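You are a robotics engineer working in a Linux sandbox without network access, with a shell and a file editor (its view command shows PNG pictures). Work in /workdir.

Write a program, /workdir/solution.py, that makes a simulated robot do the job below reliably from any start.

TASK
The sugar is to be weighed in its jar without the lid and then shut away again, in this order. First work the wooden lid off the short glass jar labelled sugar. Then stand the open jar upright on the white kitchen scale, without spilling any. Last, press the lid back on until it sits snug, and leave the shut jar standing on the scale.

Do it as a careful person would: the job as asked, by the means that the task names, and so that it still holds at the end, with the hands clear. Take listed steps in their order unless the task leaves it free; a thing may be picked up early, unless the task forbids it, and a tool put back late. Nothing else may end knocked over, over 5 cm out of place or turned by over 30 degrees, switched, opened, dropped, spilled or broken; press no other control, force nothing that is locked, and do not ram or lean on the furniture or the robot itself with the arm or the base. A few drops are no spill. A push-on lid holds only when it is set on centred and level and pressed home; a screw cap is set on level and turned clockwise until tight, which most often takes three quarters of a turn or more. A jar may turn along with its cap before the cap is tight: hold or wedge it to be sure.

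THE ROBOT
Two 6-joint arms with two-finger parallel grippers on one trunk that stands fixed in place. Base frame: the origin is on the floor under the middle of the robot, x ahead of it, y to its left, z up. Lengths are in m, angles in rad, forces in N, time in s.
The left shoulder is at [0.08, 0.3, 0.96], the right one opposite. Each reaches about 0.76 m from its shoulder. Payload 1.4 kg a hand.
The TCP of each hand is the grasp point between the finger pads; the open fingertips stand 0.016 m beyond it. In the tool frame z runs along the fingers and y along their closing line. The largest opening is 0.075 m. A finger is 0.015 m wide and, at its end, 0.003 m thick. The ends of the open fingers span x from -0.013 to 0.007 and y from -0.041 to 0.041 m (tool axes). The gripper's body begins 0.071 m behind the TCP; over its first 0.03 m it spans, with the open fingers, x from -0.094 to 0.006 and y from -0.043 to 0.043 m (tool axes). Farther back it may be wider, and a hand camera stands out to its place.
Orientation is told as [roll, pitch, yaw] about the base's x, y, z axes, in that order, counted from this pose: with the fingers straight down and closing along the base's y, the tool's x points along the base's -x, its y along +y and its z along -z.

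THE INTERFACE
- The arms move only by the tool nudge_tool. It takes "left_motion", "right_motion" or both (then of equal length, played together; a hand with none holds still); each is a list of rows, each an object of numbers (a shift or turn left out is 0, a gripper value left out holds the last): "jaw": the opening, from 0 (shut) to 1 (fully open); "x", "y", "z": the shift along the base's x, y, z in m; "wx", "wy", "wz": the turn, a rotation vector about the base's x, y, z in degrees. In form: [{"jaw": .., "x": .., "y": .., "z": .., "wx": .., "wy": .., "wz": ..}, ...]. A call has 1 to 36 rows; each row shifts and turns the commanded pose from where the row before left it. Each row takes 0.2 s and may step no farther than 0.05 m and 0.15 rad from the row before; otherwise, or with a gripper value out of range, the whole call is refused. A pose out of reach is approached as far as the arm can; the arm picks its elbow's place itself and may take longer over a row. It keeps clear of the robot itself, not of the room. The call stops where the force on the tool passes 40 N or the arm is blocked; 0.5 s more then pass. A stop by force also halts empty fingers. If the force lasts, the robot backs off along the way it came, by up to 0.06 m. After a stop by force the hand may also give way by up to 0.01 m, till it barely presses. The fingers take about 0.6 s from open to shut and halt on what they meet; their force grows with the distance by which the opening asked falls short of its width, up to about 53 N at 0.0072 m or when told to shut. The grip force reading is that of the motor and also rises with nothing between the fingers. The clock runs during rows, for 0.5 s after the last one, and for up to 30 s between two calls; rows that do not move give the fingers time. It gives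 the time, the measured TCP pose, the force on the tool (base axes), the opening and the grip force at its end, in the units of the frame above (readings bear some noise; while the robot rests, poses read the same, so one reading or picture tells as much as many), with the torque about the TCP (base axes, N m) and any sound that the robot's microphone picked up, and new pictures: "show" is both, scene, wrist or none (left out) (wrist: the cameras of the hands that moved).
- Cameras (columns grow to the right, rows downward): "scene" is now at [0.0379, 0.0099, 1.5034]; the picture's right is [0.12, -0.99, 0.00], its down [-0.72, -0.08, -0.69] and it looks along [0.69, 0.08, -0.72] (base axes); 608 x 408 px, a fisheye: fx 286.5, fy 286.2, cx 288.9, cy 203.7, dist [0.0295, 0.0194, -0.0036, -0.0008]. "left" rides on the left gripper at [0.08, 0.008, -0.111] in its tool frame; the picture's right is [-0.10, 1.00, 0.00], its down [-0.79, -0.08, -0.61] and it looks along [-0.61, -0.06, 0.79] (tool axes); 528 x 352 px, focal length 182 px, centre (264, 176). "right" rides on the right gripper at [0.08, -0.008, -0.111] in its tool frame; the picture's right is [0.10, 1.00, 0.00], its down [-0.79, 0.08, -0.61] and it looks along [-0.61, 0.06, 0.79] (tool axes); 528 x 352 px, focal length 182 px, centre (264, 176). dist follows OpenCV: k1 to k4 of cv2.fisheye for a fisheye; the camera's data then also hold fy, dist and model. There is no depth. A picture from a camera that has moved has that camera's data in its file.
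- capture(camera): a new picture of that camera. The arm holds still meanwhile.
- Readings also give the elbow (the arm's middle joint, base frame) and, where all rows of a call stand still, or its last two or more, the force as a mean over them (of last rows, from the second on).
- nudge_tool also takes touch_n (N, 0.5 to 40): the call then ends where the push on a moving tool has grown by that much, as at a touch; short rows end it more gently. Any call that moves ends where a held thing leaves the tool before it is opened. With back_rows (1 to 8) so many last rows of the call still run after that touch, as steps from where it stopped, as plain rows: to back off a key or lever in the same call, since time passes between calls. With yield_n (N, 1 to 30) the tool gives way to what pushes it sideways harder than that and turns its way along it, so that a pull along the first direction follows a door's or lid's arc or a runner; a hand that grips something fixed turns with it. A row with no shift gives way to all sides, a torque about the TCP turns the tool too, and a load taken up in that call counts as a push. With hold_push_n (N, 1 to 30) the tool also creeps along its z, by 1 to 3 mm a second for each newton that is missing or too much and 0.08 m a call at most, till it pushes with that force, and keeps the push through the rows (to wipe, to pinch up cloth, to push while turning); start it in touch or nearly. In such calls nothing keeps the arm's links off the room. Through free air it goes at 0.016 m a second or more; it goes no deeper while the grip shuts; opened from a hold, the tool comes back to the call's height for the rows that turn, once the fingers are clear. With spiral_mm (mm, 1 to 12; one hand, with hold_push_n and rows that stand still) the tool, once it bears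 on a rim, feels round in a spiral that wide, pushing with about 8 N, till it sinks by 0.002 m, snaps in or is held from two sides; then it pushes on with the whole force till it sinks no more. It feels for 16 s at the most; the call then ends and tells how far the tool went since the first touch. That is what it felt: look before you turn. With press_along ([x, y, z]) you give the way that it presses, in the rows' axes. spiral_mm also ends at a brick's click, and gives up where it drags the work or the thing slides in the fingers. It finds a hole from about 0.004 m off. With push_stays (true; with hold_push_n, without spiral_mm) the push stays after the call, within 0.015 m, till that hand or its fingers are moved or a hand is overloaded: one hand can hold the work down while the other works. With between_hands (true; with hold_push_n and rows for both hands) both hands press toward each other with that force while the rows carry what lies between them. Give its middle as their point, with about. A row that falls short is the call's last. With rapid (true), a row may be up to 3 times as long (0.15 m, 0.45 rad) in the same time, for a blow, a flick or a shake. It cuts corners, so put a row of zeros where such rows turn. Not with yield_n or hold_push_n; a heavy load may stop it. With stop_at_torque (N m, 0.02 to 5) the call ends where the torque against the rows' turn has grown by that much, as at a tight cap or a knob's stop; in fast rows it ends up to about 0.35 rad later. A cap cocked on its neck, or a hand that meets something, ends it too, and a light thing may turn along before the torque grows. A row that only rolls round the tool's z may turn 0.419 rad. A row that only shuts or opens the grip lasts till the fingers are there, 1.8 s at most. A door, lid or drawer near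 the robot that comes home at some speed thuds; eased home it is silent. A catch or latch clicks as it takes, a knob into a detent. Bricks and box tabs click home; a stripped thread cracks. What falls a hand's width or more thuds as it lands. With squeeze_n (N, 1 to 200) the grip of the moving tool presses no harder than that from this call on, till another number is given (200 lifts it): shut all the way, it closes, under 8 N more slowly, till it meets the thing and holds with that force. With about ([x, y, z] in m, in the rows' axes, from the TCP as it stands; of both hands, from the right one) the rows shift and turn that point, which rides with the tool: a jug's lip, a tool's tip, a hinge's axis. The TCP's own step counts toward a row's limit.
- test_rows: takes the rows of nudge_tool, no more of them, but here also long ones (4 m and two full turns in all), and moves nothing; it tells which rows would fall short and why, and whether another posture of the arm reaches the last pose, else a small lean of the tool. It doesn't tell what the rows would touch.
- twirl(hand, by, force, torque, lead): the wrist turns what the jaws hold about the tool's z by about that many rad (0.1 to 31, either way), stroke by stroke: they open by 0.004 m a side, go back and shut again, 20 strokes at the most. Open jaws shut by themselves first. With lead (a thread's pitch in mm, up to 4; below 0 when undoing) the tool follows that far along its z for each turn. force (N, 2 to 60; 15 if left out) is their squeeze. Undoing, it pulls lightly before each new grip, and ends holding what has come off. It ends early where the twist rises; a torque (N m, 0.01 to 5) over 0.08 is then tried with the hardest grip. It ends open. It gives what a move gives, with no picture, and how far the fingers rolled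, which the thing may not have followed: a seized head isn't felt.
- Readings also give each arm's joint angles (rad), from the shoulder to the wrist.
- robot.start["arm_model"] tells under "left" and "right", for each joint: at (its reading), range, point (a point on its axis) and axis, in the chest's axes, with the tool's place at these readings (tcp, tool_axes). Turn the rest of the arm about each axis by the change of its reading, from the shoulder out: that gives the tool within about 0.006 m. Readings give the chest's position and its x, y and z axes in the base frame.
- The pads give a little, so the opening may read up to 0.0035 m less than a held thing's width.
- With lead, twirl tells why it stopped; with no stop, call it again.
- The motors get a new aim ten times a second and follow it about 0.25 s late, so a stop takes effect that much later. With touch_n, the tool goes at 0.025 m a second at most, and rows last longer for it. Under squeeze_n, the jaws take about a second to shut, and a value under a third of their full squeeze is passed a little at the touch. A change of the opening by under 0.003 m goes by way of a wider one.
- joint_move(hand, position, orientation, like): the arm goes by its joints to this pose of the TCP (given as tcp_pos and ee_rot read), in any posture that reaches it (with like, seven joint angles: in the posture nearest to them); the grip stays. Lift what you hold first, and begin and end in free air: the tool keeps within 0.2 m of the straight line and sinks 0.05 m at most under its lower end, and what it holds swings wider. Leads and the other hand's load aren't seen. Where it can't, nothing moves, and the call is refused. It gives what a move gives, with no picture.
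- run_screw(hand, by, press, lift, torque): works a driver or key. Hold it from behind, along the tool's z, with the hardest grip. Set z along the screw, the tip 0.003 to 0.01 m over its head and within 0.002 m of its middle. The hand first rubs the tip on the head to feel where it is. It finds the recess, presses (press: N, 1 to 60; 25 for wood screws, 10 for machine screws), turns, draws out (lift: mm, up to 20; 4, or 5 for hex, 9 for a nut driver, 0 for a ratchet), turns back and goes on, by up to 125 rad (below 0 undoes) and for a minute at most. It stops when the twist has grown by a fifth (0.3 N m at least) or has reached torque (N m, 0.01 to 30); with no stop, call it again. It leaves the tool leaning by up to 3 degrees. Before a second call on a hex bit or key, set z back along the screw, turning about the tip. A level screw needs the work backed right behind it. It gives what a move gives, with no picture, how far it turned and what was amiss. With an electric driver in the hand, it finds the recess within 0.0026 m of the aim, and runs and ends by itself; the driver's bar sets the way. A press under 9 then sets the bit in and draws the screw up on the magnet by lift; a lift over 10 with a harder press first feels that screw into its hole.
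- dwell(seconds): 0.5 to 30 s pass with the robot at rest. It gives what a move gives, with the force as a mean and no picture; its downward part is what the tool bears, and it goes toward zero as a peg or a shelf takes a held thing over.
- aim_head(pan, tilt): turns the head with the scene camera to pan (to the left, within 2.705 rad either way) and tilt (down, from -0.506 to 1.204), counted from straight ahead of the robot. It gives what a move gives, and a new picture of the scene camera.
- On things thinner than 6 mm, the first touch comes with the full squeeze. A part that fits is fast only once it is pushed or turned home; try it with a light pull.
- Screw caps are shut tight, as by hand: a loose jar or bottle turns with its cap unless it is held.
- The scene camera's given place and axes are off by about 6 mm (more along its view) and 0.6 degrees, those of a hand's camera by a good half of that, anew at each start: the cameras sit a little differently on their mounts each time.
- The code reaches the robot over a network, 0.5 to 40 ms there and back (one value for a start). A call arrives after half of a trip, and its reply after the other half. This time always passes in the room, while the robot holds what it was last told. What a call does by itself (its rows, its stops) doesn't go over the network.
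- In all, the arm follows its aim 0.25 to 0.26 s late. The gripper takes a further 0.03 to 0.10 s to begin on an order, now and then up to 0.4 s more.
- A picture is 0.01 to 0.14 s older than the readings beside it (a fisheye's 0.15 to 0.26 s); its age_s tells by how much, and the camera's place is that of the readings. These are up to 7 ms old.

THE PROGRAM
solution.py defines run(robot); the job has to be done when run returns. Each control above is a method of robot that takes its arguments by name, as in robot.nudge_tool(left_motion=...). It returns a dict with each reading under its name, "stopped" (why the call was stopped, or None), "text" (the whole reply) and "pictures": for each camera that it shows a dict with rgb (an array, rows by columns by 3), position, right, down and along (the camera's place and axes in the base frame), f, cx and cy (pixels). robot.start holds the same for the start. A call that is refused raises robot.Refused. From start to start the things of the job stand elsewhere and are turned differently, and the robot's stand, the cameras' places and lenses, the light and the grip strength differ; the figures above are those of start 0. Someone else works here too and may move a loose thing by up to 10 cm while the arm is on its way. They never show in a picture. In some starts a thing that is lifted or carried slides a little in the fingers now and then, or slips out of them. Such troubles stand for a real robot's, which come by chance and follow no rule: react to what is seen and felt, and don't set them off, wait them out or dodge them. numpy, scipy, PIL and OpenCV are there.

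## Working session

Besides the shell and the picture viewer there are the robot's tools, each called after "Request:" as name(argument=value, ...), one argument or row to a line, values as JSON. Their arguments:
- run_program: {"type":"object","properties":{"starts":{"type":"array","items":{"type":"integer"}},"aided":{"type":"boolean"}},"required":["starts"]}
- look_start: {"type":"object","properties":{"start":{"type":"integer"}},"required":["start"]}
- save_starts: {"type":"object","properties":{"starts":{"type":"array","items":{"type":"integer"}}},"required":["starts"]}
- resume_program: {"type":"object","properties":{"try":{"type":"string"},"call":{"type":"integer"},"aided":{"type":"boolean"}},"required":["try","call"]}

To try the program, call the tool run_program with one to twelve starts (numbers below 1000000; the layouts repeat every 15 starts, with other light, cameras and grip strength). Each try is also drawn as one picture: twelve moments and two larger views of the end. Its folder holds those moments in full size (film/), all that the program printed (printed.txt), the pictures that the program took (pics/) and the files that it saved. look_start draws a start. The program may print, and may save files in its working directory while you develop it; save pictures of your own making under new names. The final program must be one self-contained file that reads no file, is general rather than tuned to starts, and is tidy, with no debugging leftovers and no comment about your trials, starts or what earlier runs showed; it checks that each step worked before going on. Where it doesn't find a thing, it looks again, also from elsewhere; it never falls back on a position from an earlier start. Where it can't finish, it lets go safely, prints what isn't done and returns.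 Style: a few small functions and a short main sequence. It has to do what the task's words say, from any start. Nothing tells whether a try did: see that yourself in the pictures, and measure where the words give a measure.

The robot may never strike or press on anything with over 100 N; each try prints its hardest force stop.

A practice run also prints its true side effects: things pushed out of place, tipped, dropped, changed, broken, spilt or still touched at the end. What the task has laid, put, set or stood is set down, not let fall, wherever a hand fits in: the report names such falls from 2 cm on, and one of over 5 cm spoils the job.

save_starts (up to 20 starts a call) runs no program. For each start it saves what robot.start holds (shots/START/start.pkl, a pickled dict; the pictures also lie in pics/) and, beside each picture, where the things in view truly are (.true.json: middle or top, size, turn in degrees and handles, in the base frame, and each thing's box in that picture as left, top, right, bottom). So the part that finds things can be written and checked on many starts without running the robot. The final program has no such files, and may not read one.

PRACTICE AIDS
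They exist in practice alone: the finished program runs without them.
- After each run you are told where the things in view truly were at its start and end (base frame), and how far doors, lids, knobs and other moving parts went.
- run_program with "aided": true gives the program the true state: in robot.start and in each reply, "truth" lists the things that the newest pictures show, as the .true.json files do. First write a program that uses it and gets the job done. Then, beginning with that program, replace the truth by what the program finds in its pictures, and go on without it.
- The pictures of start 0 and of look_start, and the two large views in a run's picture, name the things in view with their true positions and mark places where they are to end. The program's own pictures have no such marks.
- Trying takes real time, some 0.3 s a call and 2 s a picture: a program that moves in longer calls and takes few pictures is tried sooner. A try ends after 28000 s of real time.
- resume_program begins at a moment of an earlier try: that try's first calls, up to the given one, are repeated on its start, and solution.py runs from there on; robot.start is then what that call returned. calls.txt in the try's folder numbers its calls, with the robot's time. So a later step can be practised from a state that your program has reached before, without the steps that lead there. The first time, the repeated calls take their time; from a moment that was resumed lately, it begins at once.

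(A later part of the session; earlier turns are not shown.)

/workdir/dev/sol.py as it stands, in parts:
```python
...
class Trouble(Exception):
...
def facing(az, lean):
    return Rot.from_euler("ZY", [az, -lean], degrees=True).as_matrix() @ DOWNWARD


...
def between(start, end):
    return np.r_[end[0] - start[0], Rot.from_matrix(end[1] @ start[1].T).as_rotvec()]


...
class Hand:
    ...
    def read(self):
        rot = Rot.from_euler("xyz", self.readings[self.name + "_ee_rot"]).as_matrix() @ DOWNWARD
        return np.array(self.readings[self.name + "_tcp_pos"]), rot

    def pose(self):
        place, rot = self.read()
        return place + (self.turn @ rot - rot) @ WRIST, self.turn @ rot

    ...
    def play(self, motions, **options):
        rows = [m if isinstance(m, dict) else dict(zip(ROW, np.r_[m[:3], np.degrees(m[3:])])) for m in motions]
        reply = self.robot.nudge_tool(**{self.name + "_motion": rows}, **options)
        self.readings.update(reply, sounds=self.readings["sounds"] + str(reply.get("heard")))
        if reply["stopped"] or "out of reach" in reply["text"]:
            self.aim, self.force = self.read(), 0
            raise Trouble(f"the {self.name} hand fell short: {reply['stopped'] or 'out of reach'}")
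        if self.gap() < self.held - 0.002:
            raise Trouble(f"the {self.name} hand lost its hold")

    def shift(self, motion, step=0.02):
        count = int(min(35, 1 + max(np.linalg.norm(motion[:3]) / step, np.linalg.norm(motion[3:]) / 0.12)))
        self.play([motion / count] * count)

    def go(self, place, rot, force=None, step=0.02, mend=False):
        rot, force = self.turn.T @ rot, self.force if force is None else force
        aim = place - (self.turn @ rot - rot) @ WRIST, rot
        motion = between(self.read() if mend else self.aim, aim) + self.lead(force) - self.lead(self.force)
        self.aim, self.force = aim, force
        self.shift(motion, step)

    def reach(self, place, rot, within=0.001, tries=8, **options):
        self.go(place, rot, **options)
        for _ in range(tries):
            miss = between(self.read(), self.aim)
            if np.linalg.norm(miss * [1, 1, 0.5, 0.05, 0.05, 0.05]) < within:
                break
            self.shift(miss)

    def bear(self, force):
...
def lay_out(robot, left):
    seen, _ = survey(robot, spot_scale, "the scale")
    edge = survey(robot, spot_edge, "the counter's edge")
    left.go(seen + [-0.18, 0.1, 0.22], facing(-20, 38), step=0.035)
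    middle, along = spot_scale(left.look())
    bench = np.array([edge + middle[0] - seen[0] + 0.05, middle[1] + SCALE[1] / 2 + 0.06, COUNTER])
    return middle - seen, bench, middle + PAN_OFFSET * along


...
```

View /workdir/view/s.png

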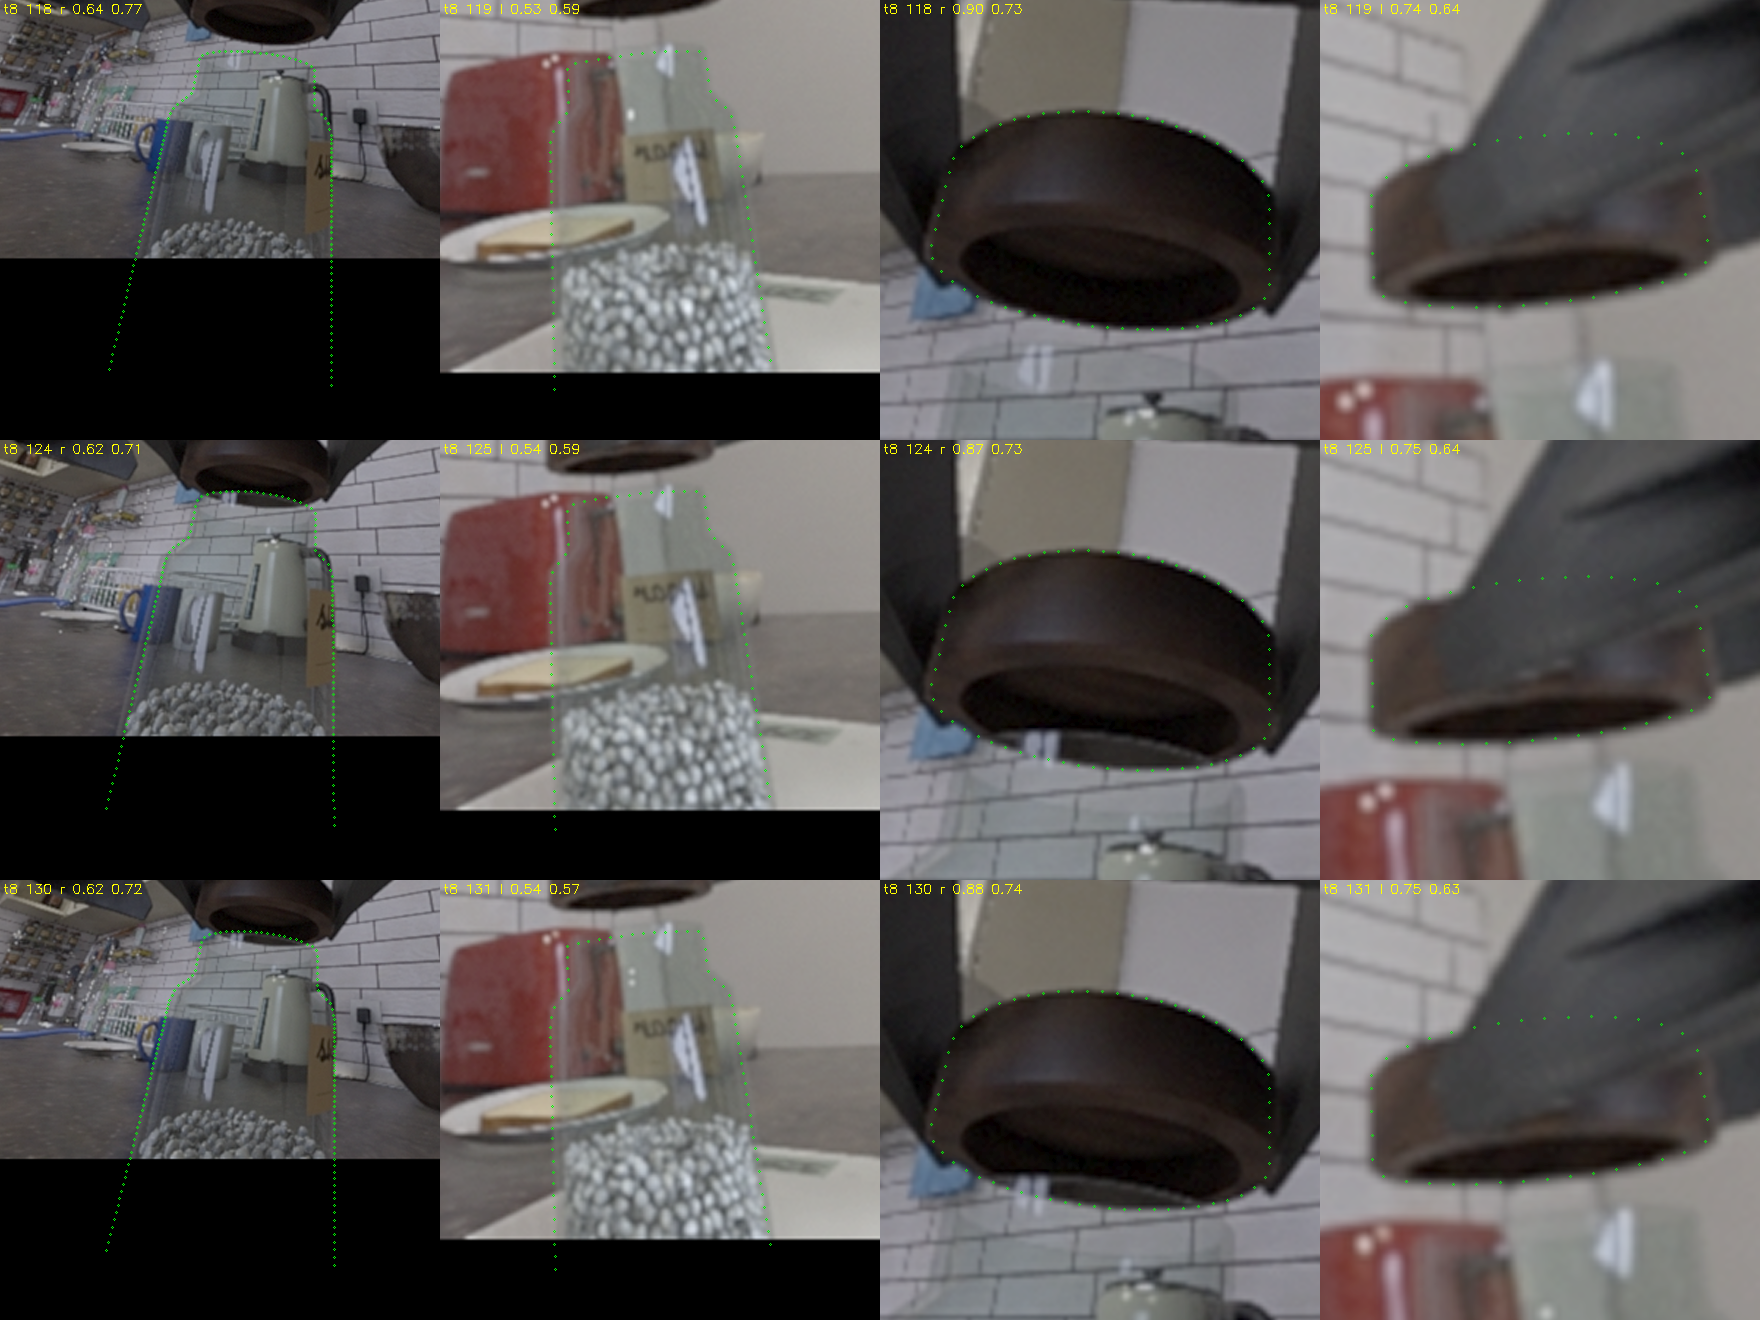

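```bash
cd /workdir/dev; python - <<'E'
s=open('sol.py').read()
s=s.replace('''            self.aim, self.force = self.read(), 0
            raise Trouble(f"the {self.name} hand fell short: {reply['stopped'] or 'out of reach'}")
''','''            self.aim, self.force = self.read(), 0
        if reply["stopped"]:
            raise Trouble(reply["stopped"])
''')
s=s.replace('''            miss = between(self.read(), self.aim)
            if np.linalg.norm(miss * [1, 1, 0.5, 0.05, 0.05, 0.05]) < within:
                break
            self.shift(miss)
''','''            if np.linalg.norm(between(self.pose(), (place, rot)) * [1, 1, 0.5, 0.05, 0.05, 0.05]) < within:
                break
            self.go(place, rot, mend=True)
''')
s=s.replace('left.go(seen + [-0.18, 0.1, 0.22], facing(-20, 38), step=0.035)','left.go(seen + [-0.19, 0.12, 0.17], facing(-25, 45), step=0.035)')
open('sol.py','w').write(s)
E
cat sol.py wrap.py > ../solution.py; sed -n '/shut_jar/,$p' ../runs/020_start6/debug.txt | grep -v find_ | grep -v " left " | cut -c1-210
```

```text
121 shut_jar right t 130 [ 541.1 -156.5 1031.6] az 34 th 76.3 roll 1.3 turn [-0.7 -1.7  0.4] gap 0.0698 [('jar', array([ 564., -100.,  898.]), 0), ('lid', array([ 535., -158.,  923.]), 2)]
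124 shut_jar right t 133 [ 567.3  -97.8 1029.6] az 35 th 77.7 roll 0.2 turn [-0.7 -1.7  0.6] gap 0.0698 [('jar', array([ 564., -100.,  898.]), 0), ('lid', array([562., -99., 922.]), 0)]
135 shut_jar right t 141 [ 573.7  -94.4 1029. ] az 35 th 77.8 roll 0.2 turn [-0.6 -1.5  0.5] gap 0.0698 [('jar', array([ 564., -100.,  898.]), 0), ('lid', array([568., -96., 921.]), 0)]
144 shut_jar right t 149 [ 574.9  -92.2 1017.6] az 35 th 79.5 roll -0.5 turn [-0.6 -1.8  0.8] gap 0.0698 [('jar', array([ 564., -100.,  898.]), 0), ('lid', array([569., -93., 910.]), 2)]
153 shut_jar right t 168 [ 573.5  -94.6 1036.7] az 35 th 78.0 roll 0.1 turn [-0.7 -1.6  0.7] gap 0.0696 [('jar', array([564., -99., 898.]), 0), ('lid', array([567., -96., 929.]), 17)]
160 shut_jar right t 174 [ 575.4  -94.2 1034.9] az 35 th 78.1 roll 0.2 turn [-0.6 -1.6  0.6] gap 0.0696 [('jar', array([564., -99., 898.]), 0), ('lid', array([569., -94., 927.]), 17)]
166 shut_jar right t 179 [ 570.2  -97.5 1025.3] az 35 th 78.1 roll -0.1 turn [-0.7 -1.6  0.9] gap 0.0696 [('jar', array([564., -99., 898.]), 0), ('lid', array([564., -98., 917.]), 17)]
178 shut_jar right t 189 [ 558.7 -106.2 1021.4] az 35 th 80.4 roll -0.5 turn [-0.5 -1.9  0.7] gap 0.0696 [('jar', array([564., -99., 898.]), 0), ('lid', array([ 552., -107.,  915.]), 14)]
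189 shut_jar right t 210 [ 566.  -102.4 1028.2] az 35 th 77.4 roll 0.1 turn [-0.7 -1.7  0.6] gap 0.0699 [('jar', array([581., -90., 898.]), 0), ('lid', array([ 560., -104.,  920.]), 4)]
195 shut_jar right t 215 [ 572.1  -96.  1031.6] az 35 th 78.0 roll 0.2 turn [-0.7 -1.7  0.8] gap 0.0699 [('jar', array([581., -90., 898.]), 0), ('lid', array([566., -97., 924.]), 3)]
204 shut_jar right t 222 [ 579.6  -94.6 1031.2] az 35 th 77.8 roll 0.2 turn [-0.7 -1.6  0.7] gap 0.0699 [('jar', array([581., -90., 898.]), 0), ('lid', array([573., -95., 924.]), 3)]
221 shut_jar right t 236 [ 580.9  -94.4 1016.6] az 35 th 79.9 roll -0.5 turn [-0.6 -1.9  0.7] gap 0.0699 [('jar', array([582., -90., 898.]), 0), ('lid', array([574., -96., 910.]), 2)]
231 shut_jar right t 256 [ 581.8  -90.6 1031.4] az 35 th 77.6 roll 0.0 turn [-0.8 -1.6  0.8] gap 0.0699 [('jar', array([584., -88., 898.]), 0), ('lid', array([576., -93., 924.]), 3)]
238 shut_jar right t 261 [ 585.   -88.9 1033.4] az 35 th 78.1 roll 0.1 turn [-0.7 -1.7  0.7] gap 0.0699 [('jar', array([584., -88., 898.]), 0), ('lid', array([579., -90., 926.]), 3)]
244 shut_jar right t 266 [ 581.5  -92.1 1031.6] az 35 th 78.1 roll -0.1 turn [-0.7 -1.5  0.9] gap 0.0699 [('jar', array([584., -88., 898.]), 0), ('lid', array([576., -93., 924.]), 3)]
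258 shut_jar right t 277 [ 588.8  -89.8 1016.5] az 35 th 80.0 roll -0.6 turn [-0.6 -1.9  0.6] gap 0.0699 [('jar', array([584., -88., 898.]), 0), ('lid', array([582., -91., 910.]), 2)]
   !! 260 shut_jar/press None ['heard: snap']
261 shut_jar right t 286 [ 589.2  -86.2 1005.4] az 36 th 79.4 roll -0.0 turn [-0.6 -1.8  0.9] gap 0.0699 [('jar', array([583., -88., 898.]), 0), ('lid', array([583., -87., 898.]), 1)]
265 shut_jar right t 290 [ 525.6 -128.5  969.2] az 36 th 71.6 roll 1.7 turn [-0.6 -1.6  0.8] gap 0.0749 [('jar', array([581., -90., 898.]), 0), ('lid', array([581., -90., 898.]), 0)]
266 Done.
```

Request:
run_program(
  starts=[0,1,2,3,5,9,10,12,13,14],
  aided=true,
)

```text
start 0: the program ran to its end; ended at 107 s after 98 calls; force stops 0; side effects: jar sugar/cap is still touched; picture: runs/021_start0/film.png
truly, at the start (base frame, m): sugar jar middle [0.513, -0.002, 0.934], turned 5.0 degrees; kitchen scale pan top [0.58, -0.162, 0.898], turned 0.0 degrees; kitchen scale middle [0.58, -0.18, 0.889], turned 0.0 degrees; cutlery drawer middle [0.698, 0.285, 0.743], slid to 0.0 (shut 0.0, open 0.4); sugar jar lid middle [0.513, -0.002, 0.987], turned 5.0 degrees; left food cupboard door middle [0.513, -0.214, 0.475], turned to 0.0 degrees (shut 0.0, open 95.0); slice of bread middle [0.834, -0.35, 0.893]; side plate middle [0.835, -0.35, 0.89], turned -90.0 degrees; teaspoon middle [0.805, 0.405, 0.887], turned -18.0 degrees
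truly, at the end (base frame, m): sugar jar middle [0.535, -0.001, 0.934], turned 5.0 degrees; kitchen scale pan top [0.58, -0.162, 0.898], turned 0.0 degrees; sugar jar lid middle [0.579, -0.324, 1.008], turned -62.0 degrees; kitchen scale tare button middle [0.635, -0.266, 0.899], slid to -0.0 (shut 0.0, open 0.002); kitchen scale middle [0.58, -0.18, 0.889], turned 0.0 degrees; slice of bread middle [0.834, -0.35, 0.893]; side plate middle [0.835, -0.35, 0.89], turned -90.0 degrees; cereal bowl middle [0.81, -0.56, 0.914], turned -90.0 degrees; egg middle [0.834, -0.565, 0.909], turned 104.0 degrees; toaster cancel button middle [0.925, -0.48, 0.918], slid to -0.0 (shut 0.0, open 0.002); mug middle [0.865, 0.205, 0.927], turned -155.0 degrees; cutlery drawer middle [0.698, 0.285, 0.743], slid to 0.0 (shut 0.0, open 0.4)
truly, parts that move: cutlery drawer slides from 0 (shut) to 400 (open) mm: 0 at the start, 0 to 0 on the way, 0 at the end; left food cupboard door turns from 0 (shut) to 95 (open) degrees: 0 at the start, 0 to 0 on the way, 0 at the end; kettle switch turns from 0 (shut) to 14 (open) degrees: 0 at the start, 0 to 0 on the way, 0 at the end; kitchen scale tare button slides from 0 (shut) to 2 (open) mm: -0 at the start, -0 to -0 on the way, -0 at the end; toaster cancel button slides from 0 (shut) to 2 (open) mm: -0 at the start, -0 to -0 on the way, -0 at the end
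95 Not finished: stopped in row 2 (left hand): the held thing left the tool; the commanded pose is now the measured one

start 1: the program ran to its end; ended at 177 s after 164 calls; force stops 0; side effects: none; picture: runs/021_start1/film.png
truly, at the start (base frame, m): sugar jar middle [0.672, 0.193, 0.934], turned 143.0 degrees; kitchen scale pan top [0.68, -0.112, 0.898], turned 0.0 degrees; sugar jar lid middle [0.672, 0.193, 0.987], turned 143.0 degrees; kitchen scale middle [0.68, -0.13, 0.889], turned 0.0 degrees; cutlery drawer middle [0.798, 0.335, 0.743], slid to 0.0 (shut 0.0, open 0.4)
truly, at the end (base frame, m): sugar jar middle [0.667, -0.105, 0.952], turned 130.0 degrees; kitchen scale pan top [0.68, -0.112, 0.898], turned 0.0 degrees; sugar jar lid middle [0.667, -0.105, 1.005], turned 80.0 degrees; kitchen scale middle [0.68, -0.13, 0.889], turned 0.0 degrees; kitchen scale tare button middle [0.735, -0.216, 0.899], slid to -0.0 (shut 0.0, open 0.002); slice of bread middle [0.934, -0.3, 0.893]; side plate middle [0.935, -0.3, 0.89], turned -90.0 degrees
truly, parts that move: cutlery drawer slides from 0 (shut) to 400 (open) mm: 0 at the start, 0 to 0 on the way, 0 at the end; kitchen scale tare button slides from 0 (shut) to 2 (open) mm: -0 at the start, -0 to -0 on the way, -0 at the end; kettle switch turns from 0 (shut) to 14 (open) degrees: 0 at the start, 0 to 0 on the way, 0 at the end; toaster browning dial turns from 0 (shut) to 250 (open) degrees: 100 at the start, 100 to 100 on the way, 100 at the end
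164 Done.

start 2: the program ran to its end; ended at 173 s after 164 calls; force stops 0; side effects: none; picture: runs/021_start2/film.png
truly, at the start (base frame, m): sugar jar middle [0.67, 0.072, 0.934], turned -42.0 degrees; kitchen scale pan top [0.63, -0.112, 0.898], turned 0.0 degrees; kitchen scale middle [0.63, -0.13, 0.889], turned 0.0 degrees; sugar jar lid middle [0.67, 0.072, 0.987], turned -42.0 degrees; cutlery drawer middle [0.748, 0.335, 0.743], slid to 0.0 (shut 0.0, open 0.4)
truly, at the end (base frame, m): sugar jar middle [0.61, -0.101, 0.952], turned -43.0 degrees; kitchen scale pan top [0.63, -0.112, 0.898], turned 0.0 degrees; sugar jar lid middle [0.61, -0.101, 1.005], turned -98.0 degrees; kitchen scale middle [0.63, -0.13, 0.889], turned 0.0 degrees; kitchen scale tare button middle [0.685, -0.216, 0.899], slid to -0.0 (shut 0.0, open 0.002); slice of bread middle [0.884, -0.3, 0.893]; side plate middle [0.885, -0.3, 0.89], turned -90.0 degrees
truly, parts that move: cutlery drawer slides from 0 (shut) to 400 (open) mm: 0 at the start, 0 to 0 on the way, 0 at the end; kitchen scale tare button slides from 0 (shut) to 2 (open) mm: -0 at the start, -0 to -0 on the way, -0 at the end; kettle switch turns from 0 (shut) to 14 (open) degrees: 0 at the start, 0 to 0 on the way, 0 at the end
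164 Done.

start 3: the program ran to its end; ended at 160 s after 153 calls; force stops 0; side effects: none; picture: runs/021_start3/film.png
truly, at the start (base frame, m): sugar jar middle [0.584, 0.248, 0.934], turned 156.0 degrees; kitchen scale pan top [0.63, -0.062, 0.898], turned 0.0 degrees; sugar jar lid middle [0.584, 0.248, 0.987], turned 156.0 degrees; kitchen scale tare button middle [0.685, -0.166, 0.899], slid to -0.0 (shut 0.0, open 0.002); kitchen scale middle [0.63, -0.08, 0.889], turned 0.0 degrees; cutlery drawer middle [0.748, 0.385, 0.743], slid to 0.0 (shut 0.0, open 0.4)
truly, at the end (base frame, m): sugar jar middle [0.598, -0.056, 0.952], turned 133.0 degrees; kitchen scale pan top [0.63, -0.062, 0.898], turned 0.0 degrees; sugar jar lid middle [0.598, -0.056, 1.005], turned 80.0 degrees; kitchen scale middle [0.63, -0.08, 0.889], turned 0.0 degrees; kitchen scale tare button middle [0.685, -0.166, 0.899], slid to -0.0 (shut 0.0, open 0.002); slice of bread middle [0.884, -0.25, 0.893]; side plate middle [0.885, -0.25, 0.89], turned -90.0 degrees
truly, parts that move: kitchen scale tare button slides from 0 (shut) to 2 (open) mm: -0 at the start, -0 to -0 on the way, -0 at the end; cutlery drawer slides from 0 (shut) to 400 (open) mm: 0 at the start, 0 to 0 on the way, 0 at the end
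153 Done.

start 5: the program ran to its end; ended at 245 s after 218 calls; force stops 0; side effects: none; picture: runs/021_start5/film.png
truly, at the start (base frame, m): sugar jar middle [0.619, 0.2, 0.934], turned 13.0 degrees; kitchen scale pan top [0.63, -0.112, 0.898], turned 0.0 degrees; sugar jar lid middle [0.619, 0.2, 0.987], turned 13.0 degrees; kitchen scale middle [0.63, -0.13, 0.889], turned 0.0 degrees; kitchen scale tare button middle [0.685, -0.216, 0.899], slid to -0.0 (shut 0.0, open 0.002); cutlery drawer middle [0.748, 0.335, 0.743], slid to 0.0 (shut 0.0, open 0.4)
truly, at the end (base frame, m): sugar jar middle [0.604, -0.107, 0.952], turned 1.0 degrees; kitchen scale pan top [0.63, -0.112, 0.898], turned 0.0 degrees; sugar jar lid middle [0.604, -0.107, 1.005], turned -55.0 degrees; kitchen scale middle [0.63, -0.13, 0.889], turned 0.0 degrees; kitchen scale tare button middle [0.685, -0.216, 0.899], slid to -0.0 (shut 0.0, open 0.002); slice of bread middle [0.884, -0.3, 0.893]; side plate middle [0.885, -0.3, 0.89], turned -90.0 degrees
truly, parts that move: kitchen scale tare button slides from 0 (shut) to 2 (open) mm: -0 at the start, -0 to -0 on the way, -0 at the end; cutlery drawer slides from 0 (shut) to 400 (open) mm: 0 at the start, 0 to 0 on the way, 0 at the end; kettle switch turns from 0 (shut) to 14 (open) degrees: 0 at the start, 0 to 0 on the way, 0 at the end; toaster browning dial turns from 0 (shut) to 250 (open) degrees: 100 at the start, 100 to 100 on the way, 100 at the end
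218 Done.

start 9: the program ran to its end; ended at 170 s after 155 calls; force stops 0; side effects: none; picture: runs/021_start9/film.png
truly, at the start (base frame, m): sugar jar middle [0.571, 0.242, 0.934], turned -156.0 degrees; kitchen scale pan top [0.63, -0.062, 0.898], turned 0.0 degrees; sugar jar lid middle [0.571, 0.242, 0.987], turned -156.0 degrees; kitchen scale tare button middle [0.685, -0.166, 0.899], slid to -0.0 (shut 0.0, open 0.002); kitchen scale middle [0.63, -0.08, 0.889], turned 0.0 degrees; cutlery drawer middle [0.748, 0.385, 0.743], slid to 0.0 (shut 0.0, open 0.4)
truly, at the end (base frame, m): sugar jar middle [0.62, -0.05, 0.952], turned -175.0 degrees; kitchen scale pan top [0.63, -0.062, 0.898], turned 0.0 degrees; sugar jar lid middle [0.62, -0.05, 1.005], turned 136.0 degrees; kitchen scale middle [0.63, -0.08, 0.889], turned 0.0 degrees; kitchen scale tare button middle [0.685, -0.166, 0.899], slid to -0.0 (shut 0.0, open 0.002); slice of bread middle [0.884, -0.25, 0.893]; side plate middle [0.885, -0.25, 0.89], turned -90.0 degrees
truly, parts that move: kitchen scale tare button slides from 0 (shut) to 2 (open) mm: -0 at the start, -0 to -0 on the way, -0 at the end; cutlery drawer slides from 0 (shut) to 400 (open) mm: 0 at the start, 0 to 0 on the way, 0 at the end; kettle switch turns from 0 (shut) to 14 (open) degrees: 0 at the start, 0 to 0 on the way, 0 at the end; toaster browning dial turns from 0 (shut) to 250 (open) degrees: 100 at the start, 100 to 100 on the way, 100 at the end
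155 Done.

start 10: the program ran to its end; ended at 161 s after 147 calls; force stops 0; side effects: none; picture: runs/021_start10/film.png
truly, at the start (base frame, m): sugar jar middle [0.641, 0.103, 0.934], turned 87.0 degrees; kitchen scale pan top [0.68, -0.062, 0.898], turned 0.0 degrees; sugar jar lid middle [0.641, 0.103, 0.987], turned 87.0 degrees; kitchen scale middle [0.68, -0.08, 0.889], turned 0.0 degrees; kitchen scale tare button middle [0.735, -0.166, 0.899], slid to -0.0 (shut 0.0, open 0.002); cutlery drawer middle [0.798, 0.385, 0.743], slid to 0.0 (shut 0.0, open 0.4)
truly, at the end (base frame, m): sugar jar middle [0.662, -0.052, 0.952], turned 76.0 degrees; kitchen scale pan top [0.68, -0.062, 0.898], turned 0.0 degrees; sugar jar lid middle [0.662, -0.052, 1.005], turned 28.0 degrees; kitchen scale middle [0.68, -0.08, 0.889], turned 0.0 degrees; kitchen scale tare button middle [0.735, -0.166, 0.899], slid to -0.0 (shut 0.0, open 0.002); slice of bread middle [0.934, -0.25, 0.893]; side plate middle [0.935, -0.25, 0.89], turned -90.0 degrees
truly, parts that move: kitchen scale tare button slides from 0 (shut) to 2 (open) mm: -0 at the start, -0 to -0 on the way, -0 at the end; cutlery drawer slides from 0 (shut) to 400 (open) mm: 0 at the start, 0 to 0 on the way, 0 at the end; kettle switch turns from 0 (shut) to 14 (open) degrees: 0 at the start, 0 to 0 on the way, 0 at the end
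147 Done.

start 12: the program ran to its end; ended at 161 s after 141 calls; force stops 0; side effects: none; picture: runs/021_start12/film.png
truly, at the start (base frame, m): sugar jar middle [0.646, 0.136, 0.934], turned -42.0 degrees; kitchen scale pan top [0.63, -0.112, 0.898], turned 0.0 degrees; kitchen scale middle [0.63, -0.13, 0.889], turned 0.0 degrees; sugar jar lid middle [0.646, 0.136, 0.987], turned -42.0 degrees; cutlery drawer middle [0.748, 0.335, 0.743], slid to 0.0 (shut 0.0, open 0.4)
truly, at the end (base frame, m): sugar jar middle [0.621, -0.103, 0.952], turned -51.0 degrees; kitchen scale pan top [0.63, -0.112, 0.898], turned 0.0 degrees; sugar jar lid middle [0.621, -0.103, 1.005], turned -100.0 degrees; kitchen scale middle [0.63, -0.13, 0.889], turned 0.0 degrees; kitchen scale tare button middle [0.685, -0.216, 0.899], slid to -0.0 (shut 0.0, open 0.002); slice of bread middle [0.884, -0.3, 0.893]; side plate middle [0.885, -0.3, 0.89], turned -90.0 degrees
truly, parts that move: cutlery drawer slides from 0 (shut) to 400 (open) mm: 0 at the start, 0 to 0 on the way, 0 at the end; kitchen scale tare button slides from 0 (shut) to 2 (open) mm: -0 at the start, -0 to -0 on the way, -0 at the end; kettle switch turns from 0 (shut) to 14 (open) degrees: 0 at the start, 0 to 0 on the way, 0 at the end; toaster browning dial turns from 0 (shut) to 250 (open) degrees: 100 at the start, 100 to 100 on the way, 100 at the end
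141 Done.

start 13: the program ran to its end; ended at 160 s after 142 calls; force stops 0; side effects: none; picture: runs/021_start13/film.png
truly, at the start (base frame, m): sugar jar middle [0.682, 0.036, 0.934], turned -1.0 degrees; kitchen scale pan top [0.68, -0.112, 0.898], turned 0.0 degrees; kitchen scale middle [0.68, -0.13, 0.889], turned 0.0 degrees; kitchen scale tare button middle [0.735, -0.216, 0.899], slid to -0.0 (shut 0.0, open 0.002); sugar jar lid middle [0.682, 0.036, 0.987], turned -1.0 degrees; cutlery drawer middle [0.798, 0.335, 0.743], slid to 0.0 (shut 0.0, open 0.4)
truly, at the end (base frame, m): sugar jar middle [0.662, -0.099, 0.952], turned -5.0 degrees; kitchen scale pan top [0.68, -0.112, 0.898], turned 0.0 degrees; sugar jar lid middle [0.662, -0.099, 1.005], turned -54.0 degrees; kitchen scale middle [0.68, -0.13, 0.889], turned 0.0 degrees; kitchen scale tare button middle [0.735, -0.216, 0.899], slid to -0.0 (shut 0.0, open 0.002); slice of bread middle [0.934, -0.3, 0.893]; side plate middle [0.935, -0.3, 0.89], turned -90.0 degrees
truly, parts that move: kitchen scale tare button slides from 0 (shut) to 2 (open) mm: -0 at the start, -0 to -0 on the way, -0 at the end; cutlery drawer slides from 0 (shut) to 400 (open) mm: 0 at the start, 0 to 0 on the way, 0 at the end; kettle switch turns from 0 (shut) to 14 (open) degrees: 0 at the start, 0 to 0 on the way, 0 at the end
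142 Done.

start 14: the program ran to its end; ended at 209 s after 189 calls; force stops 0; side effects: none; picture: runs/021_start14/film.png
truly, at the start (base frame, m): sugar jar middle [0.579, 0.1, 0.934], turned -19.0 degrees; kitchen scale pan top [0.63, -0.062, 0.898], turned 0.0 degrees; sugar jar lid middle [0.579, 0.1, 0.987], turned -19.0 degrees; kitchen scale tare button middle [0.685, -0.166, 0.899], slid to -0.0 (shut 0.0, open 0.002); kitchen scale middle [0.63, -0.08, 0.889], turned 0.0 degrees; cutlery drawer middle [0.748, 0.385, 0.743], slid to 0.0 (shut 0.0, open 0.4)
truly, at the end (base frame, m): sugar jar middle [0.611, -0.056, 0.952], turned -20.0 degrees; kitchen scale pan top [0.63, -0.062, 0.898], turned 0.0 degrees; sugar jar lid middle [0.611, -0.056, 1.005], turned -69.0 degrees; kitchen scale middle [0.63, -0.08, 0.889], turned 0.0 degrees; kitchen scale tare button middle [0.685, -0.166, 0.899], slid to -0.0 (shut 0.0, open 0.002); slice of bread middle [0.884, -0.25, 0.893]; side plate middle [0.885, -0.25, 0.89], turned -90.0 degrees
truly, parts that move: kitchen scale tare button slides from 0 (shut) to 2 (open) mm: -0 at the start, -0 to -0 on the way, -0 at the end; cutlery drawer slides from 0 (shut) to 400 (open) mm: 0 at the start, 0 to 0 on the way, 0 at the end; toaster browning dial turns from 0 (shut) to 250 (open) degrees: 100 at the start, 100 to 100 on the way, 100 at the end
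189 Done.
```

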